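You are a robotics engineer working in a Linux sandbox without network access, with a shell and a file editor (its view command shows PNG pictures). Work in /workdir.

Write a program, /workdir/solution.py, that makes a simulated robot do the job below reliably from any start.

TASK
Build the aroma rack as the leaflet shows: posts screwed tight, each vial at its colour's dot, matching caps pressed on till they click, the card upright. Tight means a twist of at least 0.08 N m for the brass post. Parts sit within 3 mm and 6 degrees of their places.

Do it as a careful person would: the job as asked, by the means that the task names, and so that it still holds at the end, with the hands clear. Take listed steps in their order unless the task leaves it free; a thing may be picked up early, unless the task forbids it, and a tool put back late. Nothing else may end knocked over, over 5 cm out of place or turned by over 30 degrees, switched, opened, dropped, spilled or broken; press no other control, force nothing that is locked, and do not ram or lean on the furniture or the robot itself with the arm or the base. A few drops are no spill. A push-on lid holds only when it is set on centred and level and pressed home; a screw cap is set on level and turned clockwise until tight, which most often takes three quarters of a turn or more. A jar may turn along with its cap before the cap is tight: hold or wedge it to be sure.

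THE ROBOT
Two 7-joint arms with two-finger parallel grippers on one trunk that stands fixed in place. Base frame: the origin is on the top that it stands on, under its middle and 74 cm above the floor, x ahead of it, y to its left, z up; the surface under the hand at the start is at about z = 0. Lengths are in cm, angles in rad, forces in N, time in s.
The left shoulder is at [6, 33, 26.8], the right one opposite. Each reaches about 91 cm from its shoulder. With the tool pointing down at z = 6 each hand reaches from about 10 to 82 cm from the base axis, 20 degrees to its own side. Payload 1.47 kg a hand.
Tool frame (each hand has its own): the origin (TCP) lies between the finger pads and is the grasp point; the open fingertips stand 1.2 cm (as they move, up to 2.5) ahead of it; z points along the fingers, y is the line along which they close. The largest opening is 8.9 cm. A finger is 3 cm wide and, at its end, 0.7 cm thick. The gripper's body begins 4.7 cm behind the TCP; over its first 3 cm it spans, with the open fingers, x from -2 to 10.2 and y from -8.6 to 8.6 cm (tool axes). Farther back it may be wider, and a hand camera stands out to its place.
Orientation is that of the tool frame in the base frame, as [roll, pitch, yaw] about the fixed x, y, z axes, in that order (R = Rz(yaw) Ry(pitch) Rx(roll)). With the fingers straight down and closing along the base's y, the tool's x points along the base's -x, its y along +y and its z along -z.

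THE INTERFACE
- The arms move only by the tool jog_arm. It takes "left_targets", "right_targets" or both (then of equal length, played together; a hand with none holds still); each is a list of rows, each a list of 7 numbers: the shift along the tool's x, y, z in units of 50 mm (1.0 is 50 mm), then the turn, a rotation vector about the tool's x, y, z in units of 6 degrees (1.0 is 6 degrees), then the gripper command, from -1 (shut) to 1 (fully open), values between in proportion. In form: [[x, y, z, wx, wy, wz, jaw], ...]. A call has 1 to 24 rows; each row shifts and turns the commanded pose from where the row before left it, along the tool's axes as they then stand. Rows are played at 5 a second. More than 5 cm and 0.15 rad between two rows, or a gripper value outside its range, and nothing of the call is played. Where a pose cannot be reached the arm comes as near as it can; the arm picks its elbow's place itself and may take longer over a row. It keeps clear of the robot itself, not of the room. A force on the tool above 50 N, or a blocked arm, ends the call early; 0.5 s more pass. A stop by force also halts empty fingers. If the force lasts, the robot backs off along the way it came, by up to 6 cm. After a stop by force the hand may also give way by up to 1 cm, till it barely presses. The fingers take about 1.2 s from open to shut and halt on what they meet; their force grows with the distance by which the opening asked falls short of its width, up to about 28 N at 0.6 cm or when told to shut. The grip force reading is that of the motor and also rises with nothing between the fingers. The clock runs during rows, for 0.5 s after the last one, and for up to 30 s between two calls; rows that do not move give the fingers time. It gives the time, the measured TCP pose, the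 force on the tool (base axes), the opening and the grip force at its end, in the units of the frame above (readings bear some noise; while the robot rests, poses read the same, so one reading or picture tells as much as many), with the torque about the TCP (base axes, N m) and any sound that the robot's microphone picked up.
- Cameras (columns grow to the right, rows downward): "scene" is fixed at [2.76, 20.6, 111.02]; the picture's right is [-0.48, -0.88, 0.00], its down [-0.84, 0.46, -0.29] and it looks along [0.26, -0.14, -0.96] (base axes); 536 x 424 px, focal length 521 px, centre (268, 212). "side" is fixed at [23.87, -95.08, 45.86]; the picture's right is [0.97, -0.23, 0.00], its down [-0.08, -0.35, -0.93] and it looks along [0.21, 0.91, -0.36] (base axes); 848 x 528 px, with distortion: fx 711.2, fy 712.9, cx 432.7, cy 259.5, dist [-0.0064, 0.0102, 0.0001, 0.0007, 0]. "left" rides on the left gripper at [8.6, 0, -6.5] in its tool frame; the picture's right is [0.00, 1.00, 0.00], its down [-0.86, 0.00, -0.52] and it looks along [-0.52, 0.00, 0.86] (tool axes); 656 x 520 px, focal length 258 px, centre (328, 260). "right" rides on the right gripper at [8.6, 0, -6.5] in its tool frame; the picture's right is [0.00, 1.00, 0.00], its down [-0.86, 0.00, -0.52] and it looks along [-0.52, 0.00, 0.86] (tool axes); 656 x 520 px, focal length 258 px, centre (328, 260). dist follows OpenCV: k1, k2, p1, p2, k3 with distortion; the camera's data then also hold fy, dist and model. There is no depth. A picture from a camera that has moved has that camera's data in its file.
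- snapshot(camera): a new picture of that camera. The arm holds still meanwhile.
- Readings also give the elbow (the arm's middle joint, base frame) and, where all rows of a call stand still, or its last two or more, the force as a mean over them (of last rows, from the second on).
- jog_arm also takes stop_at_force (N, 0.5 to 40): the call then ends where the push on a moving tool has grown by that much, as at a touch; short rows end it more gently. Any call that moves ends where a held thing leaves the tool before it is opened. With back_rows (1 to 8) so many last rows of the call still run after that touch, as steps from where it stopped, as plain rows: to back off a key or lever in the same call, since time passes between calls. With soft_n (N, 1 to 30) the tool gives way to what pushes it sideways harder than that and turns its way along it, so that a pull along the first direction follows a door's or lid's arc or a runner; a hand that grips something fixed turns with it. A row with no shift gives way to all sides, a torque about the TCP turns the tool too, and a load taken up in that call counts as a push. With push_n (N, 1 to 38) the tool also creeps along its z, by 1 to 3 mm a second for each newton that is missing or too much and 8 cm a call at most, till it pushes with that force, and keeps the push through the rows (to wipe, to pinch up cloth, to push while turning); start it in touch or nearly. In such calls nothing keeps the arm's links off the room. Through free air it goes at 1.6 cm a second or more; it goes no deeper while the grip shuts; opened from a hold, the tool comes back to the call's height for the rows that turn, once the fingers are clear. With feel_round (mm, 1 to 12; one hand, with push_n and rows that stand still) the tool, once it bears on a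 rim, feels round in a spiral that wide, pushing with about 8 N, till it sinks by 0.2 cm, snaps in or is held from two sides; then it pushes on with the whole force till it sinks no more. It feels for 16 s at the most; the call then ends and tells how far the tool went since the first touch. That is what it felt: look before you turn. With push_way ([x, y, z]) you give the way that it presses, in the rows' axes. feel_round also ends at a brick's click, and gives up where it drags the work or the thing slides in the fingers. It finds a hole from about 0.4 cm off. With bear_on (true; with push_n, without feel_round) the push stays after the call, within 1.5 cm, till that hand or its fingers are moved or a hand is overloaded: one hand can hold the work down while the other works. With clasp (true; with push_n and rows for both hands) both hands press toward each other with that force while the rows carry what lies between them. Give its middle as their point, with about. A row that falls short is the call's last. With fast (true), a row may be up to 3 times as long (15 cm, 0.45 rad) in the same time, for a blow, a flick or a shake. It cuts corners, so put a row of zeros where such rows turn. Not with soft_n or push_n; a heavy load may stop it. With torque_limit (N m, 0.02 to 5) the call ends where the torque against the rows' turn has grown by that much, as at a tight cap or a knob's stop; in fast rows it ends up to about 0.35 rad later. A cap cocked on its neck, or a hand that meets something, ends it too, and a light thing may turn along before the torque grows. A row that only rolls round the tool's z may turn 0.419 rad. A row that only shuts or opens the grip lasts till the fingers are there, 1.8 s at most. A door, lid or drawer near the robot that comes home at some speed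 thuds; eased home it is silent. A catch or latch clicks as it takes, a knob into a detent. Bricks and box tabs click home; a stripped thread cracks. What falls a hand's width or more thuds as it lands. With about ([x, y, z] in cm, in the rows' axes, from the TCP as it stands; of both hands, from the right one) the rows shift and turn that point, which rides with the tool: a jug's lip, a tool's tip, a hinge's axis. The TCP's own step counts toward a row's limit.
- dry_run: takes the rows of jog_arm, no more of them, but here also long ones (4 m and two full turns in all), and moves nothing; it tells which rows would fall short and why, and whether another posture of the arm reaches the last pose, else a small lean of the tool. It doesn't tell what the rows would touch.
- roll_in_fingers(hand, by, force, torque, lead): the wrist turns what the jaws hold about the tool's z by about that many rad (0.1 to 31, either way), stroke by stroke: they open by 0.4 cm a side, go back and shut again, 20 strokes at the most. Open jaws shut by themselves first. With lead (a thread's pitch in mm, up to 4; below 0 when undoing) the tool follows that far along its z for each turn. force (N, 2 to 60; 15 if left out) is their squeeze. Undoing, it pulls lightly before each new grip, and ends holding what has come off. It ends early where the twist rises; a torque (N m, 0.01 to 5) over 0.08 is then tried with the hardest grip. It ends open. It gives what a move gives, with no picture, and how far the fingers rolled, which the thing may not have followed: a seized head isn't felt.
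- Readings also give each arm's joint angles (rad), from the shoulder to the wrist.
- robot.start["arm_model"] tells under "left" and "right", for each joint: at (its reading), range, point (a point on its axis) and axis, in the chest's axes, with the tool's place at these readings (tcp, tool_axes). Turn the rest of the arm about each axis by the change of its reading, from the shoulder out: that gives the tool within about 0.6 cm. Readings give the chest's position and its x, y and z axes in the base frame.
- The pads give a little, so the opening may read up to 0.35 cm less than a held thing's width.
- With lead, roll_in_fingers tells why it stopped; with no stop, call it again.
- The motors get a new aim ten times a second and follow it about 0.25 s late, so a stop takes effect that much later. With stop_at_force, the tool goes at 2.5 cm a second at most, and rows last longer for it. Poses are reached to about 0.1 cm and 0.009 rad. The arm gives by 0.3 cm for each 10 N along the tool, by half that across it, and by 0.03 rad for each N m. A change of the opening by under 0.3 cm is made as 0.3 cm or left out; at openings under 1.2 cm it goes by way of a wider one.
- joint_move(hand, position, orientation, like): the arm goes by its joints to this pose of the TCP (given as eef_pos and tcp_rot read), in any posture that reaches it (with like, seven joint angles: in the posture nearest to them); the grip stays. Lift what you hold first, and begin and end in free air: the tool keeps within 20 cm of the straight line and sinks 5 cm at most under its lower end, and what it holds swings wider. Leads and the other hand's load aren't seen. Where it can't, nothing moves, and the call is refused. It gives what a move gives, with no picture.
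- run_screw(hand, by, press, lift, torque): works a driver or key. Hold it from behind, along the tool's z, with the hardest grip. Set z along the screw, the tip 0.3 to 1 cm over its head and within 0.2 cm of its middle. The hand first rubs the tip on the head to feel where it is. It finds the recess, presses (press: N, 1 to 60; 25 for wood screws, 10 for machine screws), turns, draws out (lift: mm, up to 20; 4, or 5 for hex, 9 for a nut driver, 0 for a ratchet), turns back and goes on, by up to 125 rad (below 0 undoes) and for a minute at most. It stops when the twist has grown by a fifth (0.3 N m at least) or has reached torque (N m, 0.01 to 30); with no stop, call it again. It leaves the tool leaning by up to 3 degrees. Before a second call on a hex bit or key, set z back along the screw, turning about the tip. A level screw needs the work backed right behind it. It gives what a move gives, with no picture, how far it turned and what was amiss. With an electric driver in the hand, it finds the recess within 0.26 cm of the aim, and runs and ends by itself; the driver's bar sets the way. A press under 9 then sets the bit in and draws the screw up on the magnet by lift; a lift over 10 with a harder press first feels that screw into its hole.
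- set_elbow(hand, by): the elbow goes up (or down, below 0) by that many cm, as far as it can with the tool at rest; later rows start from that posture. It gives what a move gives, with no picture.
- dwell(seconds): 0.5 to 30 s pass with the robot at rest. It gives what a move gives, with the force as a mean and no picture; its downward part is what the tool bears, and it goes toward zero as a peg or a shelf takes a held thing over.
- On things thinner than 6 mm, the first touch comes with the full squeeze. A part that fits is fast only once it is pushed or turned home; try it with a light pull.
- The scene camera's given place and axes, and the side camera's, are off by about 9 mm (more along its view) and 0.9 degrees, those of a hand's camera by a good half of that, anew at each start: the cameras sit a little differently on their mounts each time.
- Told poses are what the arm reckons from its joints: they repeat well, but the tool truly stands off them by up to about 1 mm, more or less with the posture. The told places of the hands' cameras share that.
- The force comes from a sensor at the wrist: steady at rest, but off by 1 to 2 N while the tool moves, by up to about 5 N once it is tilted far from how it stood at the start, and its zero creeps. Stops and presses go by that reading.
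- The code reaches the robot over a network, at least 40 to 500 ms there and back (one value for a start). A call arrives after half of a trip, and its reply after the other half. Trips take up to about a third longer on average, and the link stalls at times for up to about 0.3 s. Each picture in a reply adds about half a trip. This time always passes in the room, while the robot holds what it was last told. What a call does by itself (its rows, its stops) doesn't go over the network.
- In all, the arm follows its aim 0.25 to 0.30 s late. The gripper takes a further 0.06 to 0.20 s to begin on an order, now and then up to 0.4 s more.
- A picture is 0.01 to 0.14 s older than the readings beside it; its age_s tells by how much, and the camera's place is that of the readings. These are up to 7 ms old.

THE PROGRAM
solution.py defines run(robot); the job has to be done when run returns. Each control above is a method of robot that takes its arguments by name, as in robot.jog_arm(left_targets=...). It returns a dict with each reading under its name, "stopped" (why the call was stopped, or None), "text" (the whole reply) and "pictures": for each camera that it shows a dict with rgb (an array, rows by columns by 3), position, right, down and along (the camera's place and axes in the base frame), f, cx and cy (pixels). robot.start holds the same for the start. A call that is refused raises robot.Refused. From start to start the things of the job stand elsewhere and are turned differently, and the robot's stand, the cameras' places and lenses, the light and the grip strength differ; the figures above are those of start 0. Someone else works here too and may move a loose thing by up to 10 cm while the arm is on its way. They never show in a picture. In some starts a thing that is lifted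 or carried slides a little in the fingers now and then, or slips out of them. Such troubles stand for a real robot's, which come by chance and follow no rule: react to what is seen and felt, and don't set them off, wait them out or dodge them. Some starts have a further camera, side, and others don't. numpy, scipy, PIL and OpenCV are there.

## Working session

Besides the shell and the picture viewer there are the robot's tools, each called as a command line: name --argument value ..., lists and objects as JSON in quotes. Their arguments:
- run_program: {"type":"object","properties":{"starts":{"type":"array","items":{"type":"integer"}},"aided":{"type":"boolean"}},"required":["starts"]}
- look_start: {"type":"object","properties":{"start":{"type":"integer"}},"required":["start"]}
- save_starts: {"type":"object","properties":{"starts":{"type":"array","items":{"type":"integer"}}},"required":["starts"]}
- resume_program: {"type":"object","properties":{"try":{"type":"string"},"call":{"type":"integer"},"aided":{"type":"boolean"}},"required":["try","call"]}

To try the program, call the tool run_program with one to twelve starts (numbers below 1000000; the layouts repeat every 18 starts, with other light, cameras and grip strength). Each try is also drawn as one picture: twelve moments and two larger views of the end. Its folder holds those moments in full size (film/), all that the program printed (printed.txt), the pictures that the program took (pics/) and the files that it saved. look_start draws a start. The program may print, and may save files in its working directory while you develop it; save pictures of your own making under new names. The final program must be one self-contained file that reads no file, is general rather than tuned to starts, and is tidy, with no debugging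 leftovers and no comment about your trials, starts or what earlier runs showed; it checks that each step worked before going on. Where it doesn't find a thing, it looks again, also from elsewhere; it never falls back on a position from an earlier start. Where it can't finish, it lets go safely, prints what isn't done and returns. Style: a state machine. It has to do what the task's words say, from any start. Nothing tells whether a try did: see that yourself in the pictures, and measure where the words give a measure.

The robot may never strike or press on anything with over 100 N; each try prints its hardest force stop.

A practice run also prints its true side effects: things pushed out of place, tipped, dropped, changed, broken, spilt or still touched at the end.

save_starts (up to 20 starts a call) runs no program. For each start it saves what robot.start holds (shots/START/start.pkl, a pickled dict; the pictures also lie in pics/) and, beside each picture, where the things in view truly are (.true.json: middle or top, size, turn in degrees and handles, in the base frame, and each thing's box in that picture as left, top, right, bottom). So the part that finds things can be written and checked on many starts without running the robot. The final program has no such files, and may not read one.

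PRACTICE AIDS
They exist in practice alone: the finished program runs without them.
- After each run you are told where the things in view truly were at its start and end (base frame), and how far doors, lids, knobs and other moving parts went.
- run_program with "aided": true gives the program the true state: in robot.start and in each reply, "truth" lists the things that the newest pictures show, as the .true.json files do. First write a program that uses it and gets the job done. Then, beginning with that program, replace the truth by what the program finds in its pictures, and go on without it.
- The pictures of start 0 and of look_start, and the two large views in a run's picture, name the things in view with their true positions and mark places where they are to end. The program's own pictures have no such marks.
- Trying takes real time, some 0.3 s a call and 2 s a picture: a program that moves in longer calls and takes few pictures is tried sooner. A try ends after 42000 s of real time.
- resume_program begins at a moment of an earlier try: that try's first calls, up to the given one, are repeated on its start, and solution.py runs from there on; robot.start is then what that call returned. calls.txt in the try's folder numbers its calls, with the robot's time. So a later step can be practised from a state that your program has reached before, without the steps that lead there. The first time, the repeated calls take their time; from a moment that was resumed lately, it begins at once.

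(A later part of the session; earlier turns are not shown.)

run_program --starts '[506,509,512,514,516,517,519,521,529,536]'

```text
start 506: the program ran to its end; ended at 1087 s after 533 calls; force stops 0; side effects: none; picture: runs/060_start506/film.png
truly, at the start (base frame, cm): aroma rack base middle [20.4, 2.2, 2.6], turned -90.0 degrees; holed rail middle [42.2, -9.0, 1.4], turned 178.0 degrees; cherry vial middle [28.2, 27.2, 5.8], turned -90.0 degrees; lemon vial middle [25.2, 34.2, 5.8], turned -90.0 degrees; mint vial middle [35.2, 27.2, 5.8], turned -90.0 degrees; violet vial middle [18.2, 34.2, 5.8], turned -90.0 degrees; pepper vial middle [32.2, 34.2, 5.8], turned -90.0 degrees; key card middle [40.2, -25.8, 5.4], turned -90.0 degrees; brass post middle [12.4, 23.0, 0.8], turned -87.0 degrees; brass post middle [16.3, -24.1, 1.7], turned -144.0 degrees; red vial cap middle [25.2, -29.8, 1.8], turned -90.0 degrees; yellow vial cap middle [27.6, -24.3, 1.8], turned 103.0 degrees; green vial cap middle [37.0, -27.5, 1.8], turned -33.0 degrees; purple vial cap middle [34.7, -22.8, 1.8], turned -90.0 degrees; black vial cap middle [23.3, -34.0, 1.8], turned 88.0 degrees; beige work board middle [30.7, 2.2, 1.6], turned -90.0 degrees
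truly, at the end (base frame, cm): aroma rack base middle [20.4, 2.1, 2.6], turned -90.0 degrees; holed rail middle [20.8, 6.1, 7.8], turned -90.0 degrees; cherry vial middle [20.9, 14.9, 7.0], turned 166.0 degrees; lemon vial middle [20.8, 10.5, 7.0], turned 91.0 degrees; mint vial middle [20.7, 6.2, 7.0], turned -75.0 degrees; violet vial middle [20.7, 1.8, 7.0], turned -14.0 degrees; pepper vial middle [20.8, -2.6, 7.0], turned -15.0 degrees; key card middle [20.6, -12.2, 7.6], turned -90.0 degrees; brass post middle [20.7, -6.5, 5.9], turned -94.0 degrees; brass post middle [20.8, 18.7, 5.9], turned -117.0 degrees; red vial cap middle [20.9, 14.9, 11.6], turned 36.0 degrees; yellow vial cap middle [20.8, 10.5, 11.6], turned 104.0 degrees; green vial cap middle [20.7, 6.2, 11.6], turned 86.0 degrees; purple vial cap middle [20.7, 1.8, 11.6], turned 15.0 degrees; black vial cap middle [20.8, -2.6, 11.6], turned 118.0 degrees
The aroma rack is built.

start 509: the program ran to its end; ended at 1222 s after 570 calls; force stops 0; side effects: none; picture: runs/060_start509/film.png
truly, at the start (base frame, cm): aroma rack base middle [20.4, -7.8, 2.6], turned -90.0 degrees; holed rail middle [41.1, 2.6, 1.4], turned 139.0 degrees; cherry vial middle [28.2, 17.2, 5.8], turned -90.0 degrees; lemon vial middle [25.2, 24.2, 5.8], turned -90.0 degrees; mint vial middle [35.2, 17.2, 5.8], turned -90.0 degrees; violet vial middle [18.2, 24.2, 5.8], turned -90.0 degrees; pepper vial middle [32.2, 24.2, 5.8], turned -90.0 degrees; key card middle [40.2, -35.8, 5.4], turned -90.0 degrees; brass post middle [10.9, 14.3, 0.8], turned 102.0 degrees; brass post middle [21.2, -35.9, 1.7], turned -32.0 degrees; red vial cap middle [25.3, -44.1, 1.8], turned -147.0 degrees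; yellow vial cap middle [27.4, -34.1, 1.8], turned 100.0 degrees; green vial cap middle [36.4, -39.8, 1.8], turned -91.0 degrees; purple vial cap middle [36.5, -34.6, 1.8], turned 64.0 degrees; black vial cap middle [18.2, -39.8, 1.8], turned -90.0 degrees; beige work board middle [30.7, -7.8, 1.6], turned -90.0 degrees
truly, at the end (base frame, cm): aroma rack base middle [20.4, -7.8, 2.6], turned -90.0 degrees; holed rail middle [20.8, -3.7, 7.8], turned 90.0 degrees; cherry vial middle [20.7, 5.0, 7.0], turned 90.0 degrees; lemon vial middle [20.8, 0.6, 7.0], turned 72.0 degrees; mint vial middle [20.8, -3.8, 7.0], turned -180.0 degrees; violet vial middle [20.7, -8.1, 7.0], turned 91.0 degrees; pepper vial middle [20.7, -12.5, 7.0], turned 105.0 degrees; key card middle [20.6, -22.1, 7.6], turned -90.0 degrees; brass post middle [20.7, 8.8, 5.9], turned -171.0 degrees; brass post middle [20.7, -16.4, 5.9], turned 153.0 degrees; red vial cap middle [20.7, 5.0, 11.6], turned 3.0 degrees; yellow vial cap middle [20.8, 0.6, 11.6], turned -139.0 degrees; green vial cap middle [20.8, -3.8, 11.6], turned 21.0 degrees; purple vial cap middle [20.7, -8.1, 11.6], turned -177.0 degrees; black vial cap middle [20.7, -12.5, 11.6], turned 180.0 degrees
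The aroma rack is built.

start 512: the program ran to its end; ended at 1735 s after 797 calls; force stops 0; side effects: none; picture: runs/060_start512/film.png
truly, at the start (base frame, cm): aroma rack base middle [15.5, 3.7, 2.6], turned 104.0 degrees; holed rail middle [32.9, -4.9, 1.4], turned -77.0 degrees; cherry vial middle [28.2, 27.2, 5.8], turned -90.0 degrees; lemon vial middle [25.2, 34.2, 5.8], turned -90.0 degrees; mint vial middle [35.2, 27.2, 5.8], turned -90.0 degrees; violet vial middle [18.2, 34.2, 5.8], turned -90.0 degrees; pepper vial middle [32.2, 34.2, 5.8], turned -90.0 degrees; key card middle [40.2, -25.8, 5.4], turned -90.0 degrees; brass post middle [18.0, 28.5, 1.7], turned 113.0 degrees; brass post middle [9.6, -23.5, 0.8], turned 3.0 degrees; red vial cap middle [23.1, -33.2, 1.8], turned 174.0 degrees; yellow vial cap middle [26.9, -26.3, 1.8], turned 47.0 degrees; green vial cap middle [32.2, -29.8, 1.8], turned -90.0 degrees; purple vial cap middle [34.7, -22.8, 1.8], turned -90.0 degrees; black vial cap middle [17.2, -28.6, 1.8], turned 1.0 degrees; beige work board middle [30.7, 2.2, 1.6], turned -90.0 degrees
truly, at the end (base frame, cm): aroma rack base middle [20.8, 2.6, 2.6], turned 90.0 degrees; holed rail middle [20.5, -1.5, 7.8], turned -90.0 degrees; cherry vial middle [20.4, -10.2, 7.0], turned 60.0 degrees; lemon vial middle [20.5, -5.9, 7.0], turned -60.0 degrees; mint vial middle [20.5, -1.5, 7.0], turned 47.0 degrees; violet vial middle [20.4, 2.9, 7.0], turned -165.0 degrees; pepper vial middle [20.6, 7.4, 7.0], turned 29.0 degrees; key card middle [20.5, 16.8, 7.6], turned 90.0 degrees; brass post middle [20.4, -14.0, 5.9], turned 74.0 degrees; brass post middle [20.5, 11.2, 5.9], turned 138.0 degrees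; red vial cap middle [20.4, -10.2, 11.6], turned -141.0 degrees; yellow vial cap middle [20.5, -5.9, 11.6], turned -178.0 degrees; green vial cap middle [20.5, -1.5, 11.6], turned 8.0 degrees; purple vial cap middle [20.4, 2.9, 11.6], turned 116.0 degrees; black vial cap middle [20.6, 7.4, 11.6], turned -74.0 degrees
truly, parts that move: door lever turns from 0 (shut) to 40 (open) degrees: -0 at the start, -0 to -0 on the way, -0 at the end
The aroma rack is built.

start 514: the program ran to its end; ended at 1201 s after 619 calls; force stops 0; side effects: none; picture: runs/060_start514/film.png
truly, at the start (base frame, cm): aroma rack base middle [20.4, 2.2, 2.6], turned -90.0 degrees; holed rail middle [43.8, 3.5, 1.4], turned -128.0 degrees; cherry vial middle [28.2, 27.2, 5.8], turned -90.0 degrees; lemon vial middle [25.2, 34.2, 5.8], turned -90.0 degrees; mint vial middle [35.2, 27.2, 5.8], turned -90.0 degrees; violet vial middle [18.2, 34.2, 5.8], turned -90.0 degrees; pepper vial middle [32.2, 34.2, 5.8], turned -90.0 degrees; key card middle [40.2, -25.8, 5.4], turned -90.0 degrees; brass post middle [19.9, 23.8, 1.7], turned 144.0 degrees; brass post middle [18.0, -25.4, 1.7], turned -98.0 degrees; red vial cap middle [22.9, -31.4, 1.8], turned 132.0 degrees; yellow vial cap middle [28.0, -20.2, 1.8], turned -29.0 degrees; green vial cap middle [34.8, -31.8, 1.8], turned 132.0 degrees; purple vial cap middle [30.5, -25.2, 1.8], turned 90.0 degrees; black vial cap middle [18.2, -29.8, 1.8], turned -90.0 degrees; aroma rack leaflet middle [57.7, -36.8, 13.3], turned -90.0 degrees
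truly, at the end (base frame, cm): aroma rack base middle [26.7, 2.4, 2.6], turned -110.0 degrees; holed rail middle [28.4, 6.1, 7.8], turned -110.0 degrees; cherry vial middle [31.5, 14.3, 7.0], turned 101.0 degrees; lemon vial middle [29.9, 10.1, 7.0], turned -170.0 degrees; mint vial middle [28.4, 6.0, 7.0], turned 24.0 degrees; violet vial middle [26.9, 2.0, 7.0], turned -35.0 degrees; pepper vial middle [25.3, -2.1, 7.0], turned -80.0 degrees; key card middle [22.0, -11.2, 7.6], turned -110.0 degrees; brass post middle [32.7, 17.9, 5.9], turned 41.0 degrees; brass post middle [24.0, -5.8, 5.9], turned -145.0 degrees; red vial cap middle [31.5, 14.3, 11.6], turned 52.0 degrees; yellow vial cap middle [29.9, 10.1, 11.6], turned -124.0 degrees; green vial cap middle [28.4, 6.0, 11.6], turned 6.0 degrees; purple vial cap middle [26.9, 2.0, 11.6], turned -65.0 degrees; black vial cap middle [25.3, -2.1, 11.6], turned 177.0 degrees
The aroma rack is built.

start 516: the program ran to its end; ended at 655 s after 261 calls; force stops 1, the hardest at 50 N; side effects: none; picture: runs/060_start516/film.png
truly, at the start (base frame, cm): aroma rack base middle [19.5, -6.9, 2.6], turned -90.0 degrees; holed rail middle [38.2, -13.7, 1.4], turned 110.0 degrees; cherry vial middle [27.3, 18.1, 5.8], turned -90.0 degrees; lemon vial middle [24.3, 25.1, 5.8], turned -90.0 degrees; mint vial middle [34.3, 18.2, 5.8], turned -90.0 degrees; violet vial middle [17.3, 25.1, 5.8], turned -90.0 degrees; pepper vial middle [31.3, 25.1, 5.8], turned -90.0 degrees; key card middle [39.4, -34.8, 5.4], turned -90.0 degrees; brass post middle [9.8, 13.9, 0.8], turned 61.0 degrees; brass post middle [19.2, -35.0, 1.7], turned -34.0 degrees; red vial cap middle [24.8, -41.5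, 1.8], turned -176.0 degrees; yellow vial cap middle [27.1, -23.0, 1.8], turned -81.0 degrees; green vial cap middle [34.7, -40.1, 1.8], turned -2.0 degrees; purple vial cap middle [34.8, -34.5, 1.8], turned 9.0 degrees; black vial cap middle [17.4, -38.9, 1.8], turned -90.0 degrees; beige work board middle [29.8, -6.9, 1.6], turned -90.0 degrees
truly, at the end (base frame, cm): aroma rack base middle [19.5, -7.0, 2.6], turned -90.0 degrees; holed rail middle [19.9, -3.0, 7.8], turned 90.0 degrees; cherry vial middle [27.3, 18.1, 5.8], turned -90.0 degrees; lemon vial middle [24.3, 25.1, 5.8], turned -90.0 degrees; mint vial middle [34.3, 18.1, 5.8], turned -90.0 degrees; violet vial middle [17.3, 25.1, 5.8], turned -90.0 degrees; pepper vial middle [31.3, 25.1, 5.8], turned -90.0 degrees; key card middle [39.4, -34.9, 5.4], turned -90.0 degrees; brass post middle [19.8, -15.6, 5.9], turned 149.0 degrees; brass post middle [19.8, 9.6, 5.9], turned 142.0 degrees; red vial cap middle [24.8, -41.5, 1.8], turned -176.0 degrees; yellow vial cap middle [27.1, -23.0, 1.8], turned -81.0 degrees; green vial cap middle [34.7, -40.2, 1.8], turned -2.0 degrees; purple vial cap middle [34.8, -34.6, 1.8], turned 9.0 degrees; black vial cap middle [17.4, -38.9, 1.8], turned -90.0 degrees
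Not done (the base could not be fitted): rail, red vial, yellow vial, green vial, purple vial, black vial, red cap, yellow cap, green cap, purple cap, black cap, card.

start 517: the program ran to its end; ended at 1356 s after 643 calls; force stops 0; side effects: none; picture: runs/060_start517/film.png
truly, at the start (base frame, cm): aroma rack base middle [14.0, 0.3, 1.7], turned 91.0 degrees; holed rail middle [39.0, -8.5, 1.4], turned -69.0 degrees; cherry vial middle [33.2, 22.2, 5.8], turned -90.0 degrees; lemon vial middle [30.2, 29.2, 5.8], turned -90.0 degrees; mint vial middle [40.2, 22.2, 5.8], turned -90.0 degrees; violet vial middle [23.2, 29.2, 5.8], turned -90.0 degrees; pepper vial middle [37.2, 29.2, 5.8], turned -90.0 degrees; key card middle [45.2, -30.8, 5.4], turned -90.0 degrees; brass post middle [28.5, 24.2, 1.7], turned 166.0 degrees; brass post middle [23.7, -24.7, 1.7], turned -113.0 degrees; red vial cap middle [30.2, -34.8, 1.8], turned -90.0 degrees; yellow vial cap middle [34.9, -31.6, 1.8], turned 142.0 degrees; green vial cap middle [37.4, -40.3, 1.8], turned -45.0 degrees; purple vial cap middle [39.7, -27.8, 1.8], turned -90.0 degrees; black vial cap middle [25.0, -38.3, 1.8], turned -156.0 degrees; beige work board middle [35.7, -2.8, 1.6], turned -90.0 degrees
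truly, at the end (base frame, cm): aroma rack base middle [25.8, -0.4, 2.6], turned 90.0 degrees; holed rail middle [25.6, -4.3, 7.8], turned -90.0 degrees; cherry vial middle [25.6, -13.1, 7.0], turned -149.0 degrees; lemon vial middle [25.6, -8.7, 7.0], turned -13.0 degrees; mint vial middle [25.6, -4.4, 7.0], turned -78.0 degrees; violet vial middle [25.6, 0.0, 7.0], turned 89.0 degrees; pepper vial middle [25.5, 4.4, 7.0], turned 106.0 degrees; key card middle [25.5, 13.9, 7.6], turned 90.0 degrees; brass post middle [25.5, 8.2, 5.9], turned -107.0 degrees; brass post middle [25.5, -17.0, 5.9], turned 82.0 degrees; red vial cap middle [25.6, -13.1, 11.6], turned -73.0 degrees; yellow vial cap middle [25.6, -8.7, 11.6], turned 7.0 degrees; green vial cap middle [25.6, -4.4, 11.6], turned 136.0 degrees; purple vial cap middle [25.6, 0.0, 11.6], turned -179.0 degrees; black vial cap middle [25.5, 4.4, 11.6], turned 100.0 degrees
The aroma rack is built.

start 519: the program ran to its end; ended at 1284 s after 507 calls; force stops 0; side effects: none; picture: runs/060_start519/film.png
truly, at the start (base frame, cm): aroma rack base middle [21.1, 7.5, 2.6], turned 82.0 degrees; holed rail middle [47.9, 18.7, 1.4], turned -157.0 degrees; cherry vial middle [33.2, 32.2, 5.8], turned -90.0 degrees; lemon vial middle [30.2, 39.2, 5.8], turned -90.0 degrees; mint vial middle [40.2, 32.2, 5.8], turned -90.0 degrees; violet vial middle [23.2, 39.2, 5.8], turned -90.0 degrees; pepper vial middle [37.2, 39.2, 5.8], turned -90.0 degrees; key card middle [45.2, -20.8, 5.4], turned -90.0 degrees; brass post middle [18.2, 30.7, 1.4], turned -180.0 degrees; brass post middle [15.7, -13.5, 0.8], turned -34.0 degrees; red vial cap middle [30.2, -24.8, 1.8], turned -90.0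 degrees; yellow vial cap middle [34.9, -19.6, 1.8], turned 56.0 degrees; green vial cap middle [39.6, -25.2, 1.8], turned 82.0 degrees; purple vial cap middle [41.5, -16.9, 1.8], turned 104.0 degrees; black vial cap middle [24.5, -30.0, 1.8], turned -152.0 degrees; beige work board middle [35.7, 7.2, 1.6], turned -90.0 degrees
truly, at the end (base frame, cm): aroma rack base middle [27.7, 6.9, 2.6], turned 100.0 degrees; holed rail middle [28.1, 2.9, 7.8], turned -80.0 degrees; cherry vial middle [29.7, -5.7, 7.0], turned -155.0 degrees; lemon vial middle [28.9, -1.4, 7.0], turned -50.0 degrees; mint vial middle [28.1, 2.9, 7.0], turned -157.0 degrees; violet vial middle [27.3, 7.2, 7.0], turned 176.0 degrees; pepper vial middle [26.5, 11.5, 7.0], turned -111.0 degrees; key card middle [24.9, 20.9, 7.6], turned 100.0 degrees; brass post middle [30.3, -9.5, 5.9], turned -89.0 degrees; brass post middle [25.8, 15.3, 5.9], turned 109.0 degrees; red vial cap middle [29.7, -5.7, 11.6], turned 25.0 degrees; yellow vial cap middle [28.9, -1.4, 11.6], turned 97.0 degrees; green vial cap middle [28.1, 2.9, 11.6], turned -89.0 degrees; purple vial cap middle [27.3, 7.2, 11.6], turned 175.0 degrees; black vial cap middle [26.5, 11.5, 11.6], turned 68.0 degrees
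The aroma rack is built.

start 521: the program ran to its end; ended at 1202 s after 560 calls; force stops 0; side effects: none; picture: runs/060_start521/film.png
truly, at the start (base frame, cm): aroma rack base middle [20.4, 2.2, 2.6], turned -90.0 degrees; holed rail middle [44.2, 1.6, 1.4], turned -39.0 degrees; cherry vial middle [28.2, 27.2, 5.8], turned -90.0 degrees; lemon vial middle [25.2, 34.2, 5.8], turned -90.0 degrees; mint vial middle [35.2, 27.2, 5.8], turned -90.0 degrees; violet vial middle [18.2, 34.2, 5.8], turned -90.0 degrees; pepper vial middle [32.2, 34.2, 5.8], turned -90.0 degrees; key card middle [40.2, -25.8, 5.4], turned -90.0 degrees; brass post middle [12.5, 24.3, 1.1], turned -81.0 degrees; brass post middle [16.6, -22.5, 1.7], turned 164.0 degrees; red vial cap middle [24.0, -34.4, 1.8], turned -35.0 degrees; yellow vial cap middle [28.6, -26.0, 1.8], turned -164.0 degrees; green vial cap middle [30.4, -31.5, 1.8], turned 13.0 degrees; purple vial cap middle [34.2, -27.1, 1.8], turned 90.0 degrees; black vial cap middle [17.7, -31.1, 1.8], turned 38.0 degrees; beige work board middle [30.7, 2.2, 1.6], turned -90.0 degrees
truly, at the end (base frame, cm): aroma rack base middle [25.8, -1.8, 2.6], turned -81.0 degrees; holed rail middle [25.5, 2.2, 7.8], turned -81.0 degrees; cherry vial middle [24.0, 10.8, 7.0], turned -66.0 degrees; lemon vial middle [24.7, 6.5, 7.0], turned 54.0 degrees; mint vial middle [25.4, 2.1, 7.0], turned 175.0 degrees; violet vial middle [26.2, -2.2, 7.0], turned -19.0 degrees; pepper vial middle [26.9, -6.5, 7.0], turned 25.0 degrees; key card middle [28.5, -15.9, 7.6], turned -81.0 degrees; brass post middle [23.3, 14.6, 5.9], turned -172.0 degrees; brass post middle [27.5, -10.2, 5.9], turned 113.0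 degrees; red vial cap middle [24.0, 10.8, 11.6], turned 139.0 degrees; yellow vial cap middle [24.7, 6.5, 11.6], turned -110.0 degrees; green vial cap middle [25.4, 2.1, 11.6], turned -7.0 degrees; purple vial cap middle [26.2, -2.2, 11.6], turned -66.0 degrees; black vial cap middle [26.9, -6.5, 11.6], turned -17.0 degrees
The aroma rack is built.

start 529: the program ran to its end; ended at 1275 s after 624 calls; force stops 0; side effects: none; picture: runs/060_start529/film.png
truly, at the start (base frame, cm): aroma rack base middle [15.6, -6.8, 2.3], turned -102.0 degrees; holed rail middle [49.8, -5.2, 1.4], turned -121.0 degrees; cherry vial middle [33.2, 12.2, 5.8], turned -90.0 degrees; lemon vial middle [30.2, 19.2, 5.8], turned -90.0 degrees; mint vial middle [40.2, 12.2, 5.8], turned -90.0 degrees; violet vial middle [23.2, 19.2, 5.8], turned -90.0 degrees; pepper vial middle [37.2, 19.2, 5.8], turned -90.0 degrees; key card middle [45.2, -40.8, 5.4], turned -90.0 degrees; brass post middle [26.4, 9.0, 1.7], turned -71.0 degrees; brass post middle [17.5, -31.0, 0.8], turned -81.0 degrees; red vial cap middle [30.2, -44.8, 1.8], turned -90.0 degrees; yellow vial cap middle [34.8, -35.0, 1.8], turned 51.0 degrees; green vial cap middle [37.1, -43.0, 1.8], turned 73.0 degrees; purple vial cap middle [39.7, -37.8, 1.8], turned -90.0 degrees; black vial cap middle [9.0, -43.2, 0.9], turned 92.0 degrees; aroma rack leaflet middle [62.7, -51.8, 13.3], turned -90.0 degrees
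truly, at the end (base frame, cm): aroma rack base middle [30.6, -12.5, 2.6], turned -100.0 degrees; holed rail middle [31.6, -8.5, 7.8], turned -100.0 degrees; cherry vial middle [33.0, 0.1, 7.0], turned -144.0 degrees; lemon vial middle [32.3, -4.2, 7.0], turned -145.0 degrees; mint vial middle [31.6, -8.5, 7.0], turned 4.0 degrees; violet vial middle [30.8, -12.8, 7.0], turned -131.0 degrees; pepper vial middle [30.0, -17.2, 7.0], turned -130.0 degrees; key card middle [28.4, -26.7, 7.6], turned -100.0 degrees; brass post middle [33.7, 3.8, 5.9], turned -97.0 degrees; brass post middle [29.4, -21.0, 5.9], turned 73.0 degrees; red vial cap middle [33.0, 0.1, 11.6], turned -70.0 degrees; yellow vial cap middle [32.3, -4.2, 11.6], turned -95.0 degrees; green vial cap middle [31.6, -8.5, 11.6], turned 123.0 degrees; purple vial cap middle [30.8, -12.8, 11.6], turned -11.0 degrees; black vial cap middle [30.0, -17.2, 11.6], turned -53.0 degrees
The aroma rack is built.

start 536: the program ran to its end; ended at 1374 s after 686 calls; force stops 0; side effects: none; picture: runs/060_start536/film.png
truly, at the start (base frame, cm): aroma rack base middle [19.3, 1.1, 2.6], turned -90.0 degrees; holed rail middle [34.1, 0.0, 1.4], turned 75.0 degrees; cherry vial middle [27.0, 26.1, 5.8], turned -90.0 degrees; lemon vial middle [24.0, 33.1, 5.8], turned -90.0 degrees; mint vial middle [34.0, 26.1, 5.8], turned -90.0 degrees; violet vial middle [17.0, 33.1, 5.8], turned -90.0 degrees; pepper vial middle [31.0, 33.1, 5.8], turned -90.0 degrees; key card middle [39.2, -26.9, 5.4], turned -90.0 degrees; brass post middle [11.3, 23.4, 1.1], turned -180.0 degrees; brass post middle [16.9, -23.2, 1.7], turned 51.0 degrees; red vial cap middle [22.2, -34.0, 1.8], turned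 1.0 degrees; yellow vial cap middle [26.7, -21.5, 1.8], turned 62.0 degrees; green vial cap middle [35.6, -34.4, 1.8], turned -47.0 degrees; purple vial cap middle [35.0, -24.2, 1.8], turned -173.0 degrees; black vial cap middle [18.5, -29.2, 1.8], turned 46.0 degrees; aroma rack leaflet middle [57.4, -36.4, 13.3], turned -89.0 degrees
truly, at the end (base frame, cm): aroma rack base middle [19.3, 1.0, 2.6], turned -90.0 degrees; holed rail middle [19.6, 5.0, 7.8], turned -90.0 degrees; cherry vial middle [19.6, 13.8, 7.0], turned 58.0 degrees; lemon vial middle [19.7, 9.4, 7.0], turned 133.0 degrees; mint vial middle [19.5, 5.0, 7.0], turned -76.0 degrees; violet vial middle [19.6, 0.7, 7.0], turned -1.0 degrees; pepper vial middle [19.6, -3.8, 7.0], turned -59.0 degrees; key card middle [19.6, -13.3, 7.6], turned -90.0 degrees; brass post middle [19.6, -7.6, 5.9], turned 140.0 degrees; brass post middle [19.6, 17.6, 5.9], turned -139.0 degrees; red vial cap middle [19.6, 13.8, 11.6], turned -89.0 degrees; yellow vial cap middle [19.7, 9.4, 11.6], turned -52.0 degrees; green vial cap middle [19.5, 5.0, 11.6], turned 148.0 degrees; purple vial cap middle [19.6, 0.7, 11.6], turned -53.0 degrees; black vial cap middle [19.6, -3.8, 11.6], turned 82.0 degrees
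The aroma rack is built.
```

```bash
cd /workdir; cat runs/060_start516/printed.txt | head; ls runs/060_start516 runs/060_start516/pics | head -150 | tr '\n' ' '; echo; sed -n '130,265p' runs/060_start516/calls.txt | cut -c1-220
```

```text
Not done (the base could not be fitted): rail, red vial, yellow vial, green vial, purple vial, black vial, red cap, yellow cap, green cap, purple cap, black cap, card.
runs/060_start516: calls.txt film film.png pics printed.txt solution.py  runs/060_start516/pics: 000_left.json 000_left.png 000_right.json 000_right.png 000_scene.json 000_scene.png 000_side.json 000_side.png 005_right.json 005_right.png 009_right.json 009_right.png 013_right.json 013_right.png 017_right.json 017_right.png 020_right.json 020_right.png 024_right.json 024_right.png 031_left.json 031_left.png 035_left.json 035_left.png 039_left.json 039_left.png 043_left.json 043_left.png 046_left.json 046_left.png 050_left.json 050_left.png 054_left.json 054_left.png 058_left.json 058_left.png 063_left.json 063_left.png 068_left.json 068_left.png 072_left.json 072_left.png 075_left.json 075_left.png 083_right.json 083_right.png 086_right.json 086_right.png 090_right.json 090_right.png 093_right.json 093_right.png 097_right.json 097_right.png 100_right.json 100_right.png 104_right.json 104_right.png 107_right.json 107_right.png 111_right.json 111_right.png 114_right.json 114_right.png 117_right.json 117_right.png 120_right.json 120_right.png 127_right.json 127_right.png 133_right.json 133_right.png 137_right.json 137_right.png 141_right.json 141_right.png 143_right.json 143_right.png 146_right.json 146_right.png 150_right.json 150_right.png 152_right.json 152_right.png 162_right.json 162_right.png 166_right.json 166_right.png 171_right.json 171_right.png 175_right.json 175_right.png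 179_right.json 179_right.png 181_right.json 181_right.png 184_right.json 184_right.png 188_right.json 188_right.png 194_right.json 194_right.png 197_right.json 197_right.png 200_right.json 200_right.png 207_left.json 207_left.png 210_left.json 210_left.png 212_left.json 212_left.png 215_left.json 215_left.png 219_left.json 219_left.png 225_left.json 225_left.png 230_left.json 230_left.png 234_left.json 234_left.png 236_left.json 236_left.png 239_left.json 239_left.png 242_left.json 242_left.png 244_left.json 244_left.png 254_left.json 254_left.png 258_left.json 258_left.png 261_left.json 261_left.png 263_left.json 263_left.png 266_left.json 266_left.png 
130 340.0 s jog_arm
131 341.8 s jog_arm
132 342.1 s snapshot
133 344.5 s joint_move
134 346.1 s joint_move
135 348.1 s jog_arm
136 348.4 s snapshot
137 352.4 s joint_move
138 355.4 s joint_move
139 357.4 s jog_arm
140 357.7 s snapshot
141 361.8 s joint_move
142 364.3 s joint_move
143 366.3 s jog_arm
144 366.6 s snapshot
145 368.8 s jog_arm
146 372.2 s jog_arm
147 372.6 s snapshot
148 374.6 s jog_arm
149 374.9 s snapshot
150 376.7 s jog_arm
151 378.4 s jog_arm
152 378.7 s snapshot
153 380.9 s joint_move
154 383.4 s joint_move
155 384.8 s dwell
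156 385.1 s snapshot
157 388.5 s jog_arm
158 390.0 s jog_arm
159 392.4 s jog_arm
160 394.3 s jog_arm
161 394.6 s snapshot
162 396.4 s joint_move
163 398.5 s jog_arm
164 398.9 s snapshot
165 401.7 s joint_move
166 403.0 s jog_arm
167 403.4 s snapshot
168 406.8 s joint_move
169 408.9 s joint_move
170 411.5 s joint_move
171 414.1 s joint_move
172 416.1 s jog_arm
173 416.4 s snapshot
174 418.7 s jog_arm
175 422.2 s jog_arm
176 422.5 s snapshot
177 424.5 s jog_arm
178 424.9 s snapshot
179 426.6 s jog_arm
180 428.3 s jog_arm
181 428.6 s snapshot
182 433.1 s joint_move
183 434.3 s joint_move
184 435.6 s dwell
185 436.0 s snapshot
186 439.5 s jog_arm
187 441.2 s jog_arm
188 442.9 s jog_arm
189 444.8 s jog_arm
190 445.1 s snapshot
191 447.0 s joint_move
192 450.9 s joint_move
193 452.2 s joint_move
194 454.2 s jog_arm
195 454.5 s snapshot
196 457.8 s jog_arm
197 461.2 s jog_arm
198 461.6 s snapshot
199 463.6 s jog_arm
200 463.8 s snapshot
201 465.8 s jog_arm
202 467.4 s jog_arm
203 467.7 s snapshot
204 470.6 s joint_move
205 471.9 s dwell
206 472.2 s snapshot
207 475.1 s jog_arm
208 475.4 s snapshot
209 476.8 s jog_arm
210 479.1 s jog_arm
211 540.5 s roll_in_fingers
212 585.5 s roll_in_fingers
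213 587.0 s jog_arm
214 590.4 s jog_arm
215 592.3 s jog_arm
216 592.6 s snapshot
217 594.1 s joint_move
218 597.0 s joint_move
219 599.3 s jog_arm
220 599.6 s snapshot
221 601.9 s jog_arm
222 605.3 s jog_arm
223 605.6 s snapshot
224 608.0 s jog_arm
225 608.3 s snapshot
226 610.2 s jog_arm
227 611.8 s jog_arm
228 612.1 s snapshot
229 614.5 s joint_move
230 616.1 s joint_move
231 617.3 s joint_move
232 618.6 s joint_move
233 619.8 s joint_move
234 621.1 s joint_move
235 622.2 s joint_move
236 623.4 s joint_move
237 624.6 s joint_move
238 625.8 s joint_move
239 627.0 s joint_move
240 628.2 s joint_move
241 629.4 s joint_move
242 630.6 s joint_move
243 631.8 s joint_move
244 633.0 s joint_move
245 634.1 s joint_move
246 635.3 s joint_move
247 636.5 s joint_move
248 637.7 s joint_move
249 638.9 s joint_move
250 640.0 s joint_move
251 641.2 s joint_move
252 642.4 s joint_move
253 643.6 s joint_move
254 644.8 s joint_move
255 646.0 s joint_move
256 647.2 s joint_move
257 648.4 s joint_move
258 649.6 s joint_move
259 652.9 s joint_move
260 654.7 s joint_move
```

View /workdir/runs/060_start516/film.png

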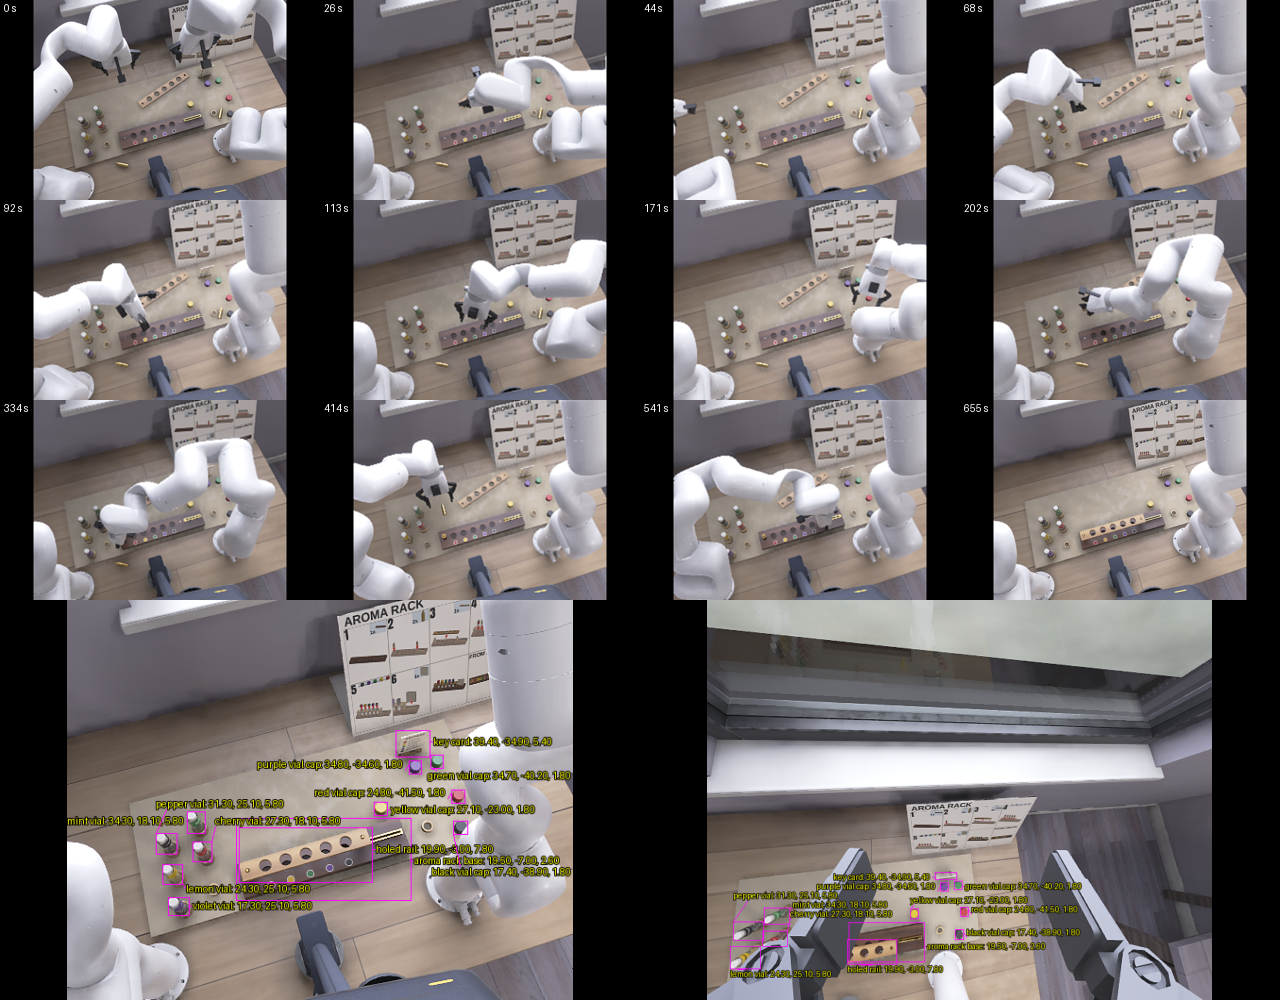

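```bash
cd /workdir && ls runs/060_start516/pics/*.png | tail -12; ls runs/060_start516/film; cat dev/bycall.py | head -40; cat src/e_body.py
```

```text
runs/060_start516/pics/225_left.png
runs/060_start516/pics/230_left.png
runs/060_start516/pics/234_left.png
runs/060_start516/pics/236_left.png
runs/060_start516/pics/239_left.png
runs/060_start516/pics/242_left.png
runs/060_start516/pics/244_left.png
runs/060_start516/pics/254_left.png
runs/060_start516/pics/258_left.png
runs/060_start516/pics/261_left.png
runs/060_start516/pics/263_left.png
runs/060_start516/pics/266_left.png
00_0s.png
01_26s.png
02_44s.png
03_68s.png
04_92s.png
05_113s.png
06_171s.png
07_202s.png
08_334s.png
09_414s.png
10_541s.png
11_655s.png
import cv2,glob,numpy as np,sys
d=glob.glob('/workdir/runs/'+sys.argv[1]+'*')[0]
f=sorted(glob.glob(d+'/pics/*.png'),key=lambda x:int(x.split('/')[-1].split('_')[0])); f=[x for x in f if not x.split('/')[-1].startswith('000')]
snaps=[int(l.split()[0]) for l in open(d+'/calls.txt') if 'snapshot' in l]
ims=[]
for a in sys.argv[2:]:
    im=cv2.imread(f[snaps.index(int(a))]); cv2.putText(im,a,(5,20),0,0.7,(0,0,255),2); ims.append(im)
n=2 if len(ims) in (2,4) else 3 if len(ims)>1 else 1
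while len(ims)%n: ims.append(ims[0]*0)
cv2.imwrite('/workdir/v/a.png',np.vstack([np.hstack(ims[i:i+n]) for i in range(0,len(ims),n)])); print(len(f),len(snaps))

# ---------------------------------------------------------------------------------------------
# Moving
# ---------------------------------------------------------------------------------------------

ROW_SHIFT, ROW_TURN, ROW_TIME, CALL_ROWS = 5.0, 6 * DEG, 0.2, 24


class Body:
    """The robot's controls in terms of poses, with its readings and what each hand holds."""

    def __init__(self, robot, planner):
        self.robot, self.planner = robot, planner
        self.reading, self.heard = robot.start, []
        self.aim = {hand: self.tool(hand) for hand in HANDS}
        self.jaw = {hand: OPEN for hand in HANDS}
        self.load = {hand: None for hand in HANDS}
        self.retreat = {hand: None for hand in HANDS}
        self.trail = {hand: [] for hand in HANDS}

    def tool(self, hand):
        rotation = Rotation.from_euler("xyz", self.reading[hand + "_tcp_rot"]).as_matrix()
        return pose(self.reading[hand + "_eef_pos"], rotation)

    def posture(self, hand):
        return np.array(self.reading[hand + "_joint angles"], float)

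    def opening(self, hand):
        return self.reading[hand + "_gripper_width"]

    def force(self, hand):
        return np.array(self.reading.get(hand + "_mean force", self.reading[hand + "_contact_force"]), float)

    def call(self, control, **arguments):
        try:
            self.reading = getattr(self.robot, control)(**arguments)
        except self.robot.Refused as refusal:
            raise NoWay(f"{control} was refused: {refusal}") from None
        self.heard += [line for line in self.reading["text"].splitlines() if line.startswith("heard")]
        return self.reading

    def rest(self, seconds=0.5):
        self.call("dwell", seconds=seconds)

    def take_aim(self, hand):
        """Takes the measured pose for the commanded one; right for a hand that nothing pushes."""
        self.aim[hand] = self.tool(hand)

    def row(self, hand, start, end):
        step = inverse(start) @ end
        jaw = float(np.clip(2 * self.jaw[hand] / OPEN - 1, -1, 1))
        return [*(step[:3, 3] / ROW_SHIFT).tolist(), *(turn_vector(step[:3, :3]) / ROW_TURN).tolist(), jaw]

    def still_rows(self, hand, count):
        return [self.row(hand, np.eye(4), np.eye(4))] * count

    def move(self, hand, *targets, speed=12.0, settle=1, **options):
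        """Straight lines through the targets; tells whether they were all played."""
        poses = [self.aim[hand]]
        for target in targets:
            start = poses[-1]
            distance, angle = gap(start, target)
            count = max(1, math.ceil(distance / (speed * ROW_TIME)), math.ceil(angle / min(0.14, speed / 60)))
            poses += [between(start, target, (step + 1) / count) for step in range(count)]
        rows = [self.row(hand, a, b) for a, b in zip(poses, poses[1:])] + self.still_rows(hand, settle)
        for first in range(0, len(rows), CALL_ROWS):
            reply = self.call("jog_arm", **{hand + "_targets": rows[first:first + CALL_ROWS]}, **options)
            if reply["stopped"] or "out of reach" in reply["text"]:
                self.take_aim(hand)
                return False
        self.aim[hand] = poses[-1]
        return True

    def go(self, hand, *targets, **options):
        """A move through free air, which has to arrive."""
        if not self.move(hand, *targets, **options):
            raise Trouble(f"the {hand} hand was stopped: {self.reading['stopped'] or 'out of reach'}")
        distance, angle = gap(self.tool(hand), self.aim[hand])
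        if distance > 0.25 or angle > 0.02:
            self.take_aim(hand)

    def set_jaw(self, hand, opening):
        self.jaw[hand] = opening
        self.call("jog_arm", **{hand + "_targets": self.still_rows(hand, 2)})
        return self.opening(hand)

    def back_off(self, hand):
        """Rises straight up to where the hand began its way down among the things."""
        top, self.retreat[hand] = self.retreat[hand], None
        if top is not None:
            self.go(hand, shifted(self.aim[hand], max(0.0, top[2, 3] - self.aim[hand][2, 3]) * EZ), speed=8)

    def swing(self, hand, posture, target=None, halvings=2):
        """One joint move; where the robot refuses it, it is tried in two halves."""
        tool = self.planner.arms[hand].tool(posture[None])[0] if target is None else target
        angles = Rotation.from_matrix(tool[:3, :3]).as_euler("xyz")
        try:
            reply = self.call("joint_move", hand=hand, position=tool[:3, 3].tolist(),
                              orientation=angles.tolist(), like=posture.tolist())
        except NoWay:
            if not halvings:
                raise
            self.swing(hand, (self.posture(hand) + posture) / 2, None, halvings - 1)
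            return self.swing(hand, posture, target, halvings - 1)
        self.aim[hand] = tool
        if reply["stopped"] or gap(self.tool(hand), tool)[0] > 0.5:
            self.take_aim(hand)
            raise Trouble(f"the {hand} arm was stopped: {reply['stopped']}")

    def travel(self, hand, goal, target=None):
        """Brings the arm into the goal posture by joint moves, each checked from where it starts."""
        planner, route = self.planner, []
        self.back_off(hand)
        state = max(self.opening(hand), 1.0), self.load[hand], self.posture(OTHER[hand])
        for _ in range(12):
            if not route or not planner.is_free(hand, self.posture(hand), route[0], *state):
                route = planner.route(hand, self.posture(hand), goal, self.trail[hand], *state)
            posture = route.pop(0)
            self.trail[hand].append(self.posture(hand))
            self.swing(hand, posture, None if route else target)
            if not route:
                return
        raise NoWay(f"the {hand} arm does not get into its posture")

    def is_parked(self, hand):
        return self.tool(hand)[2, 3] > 55

    def park(self, hand):
        if not self.is_parked(hand):
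            self.travel(hand, PARKED)

    def reach(self, hand, target, posture, opening=None):
        """Parks the other arm and brings the tool to the target in the given posture, with that opening."""
        self.park(OTHER[hand])
        if opening is not None and opening < self.jaw[hand]:
            self.back_off(hand)
            self.set_jaw(hand, opening)
        self.travel(hand, posture, target)
        if opening is not None:
            self.set_jaw(hand, opening)
```

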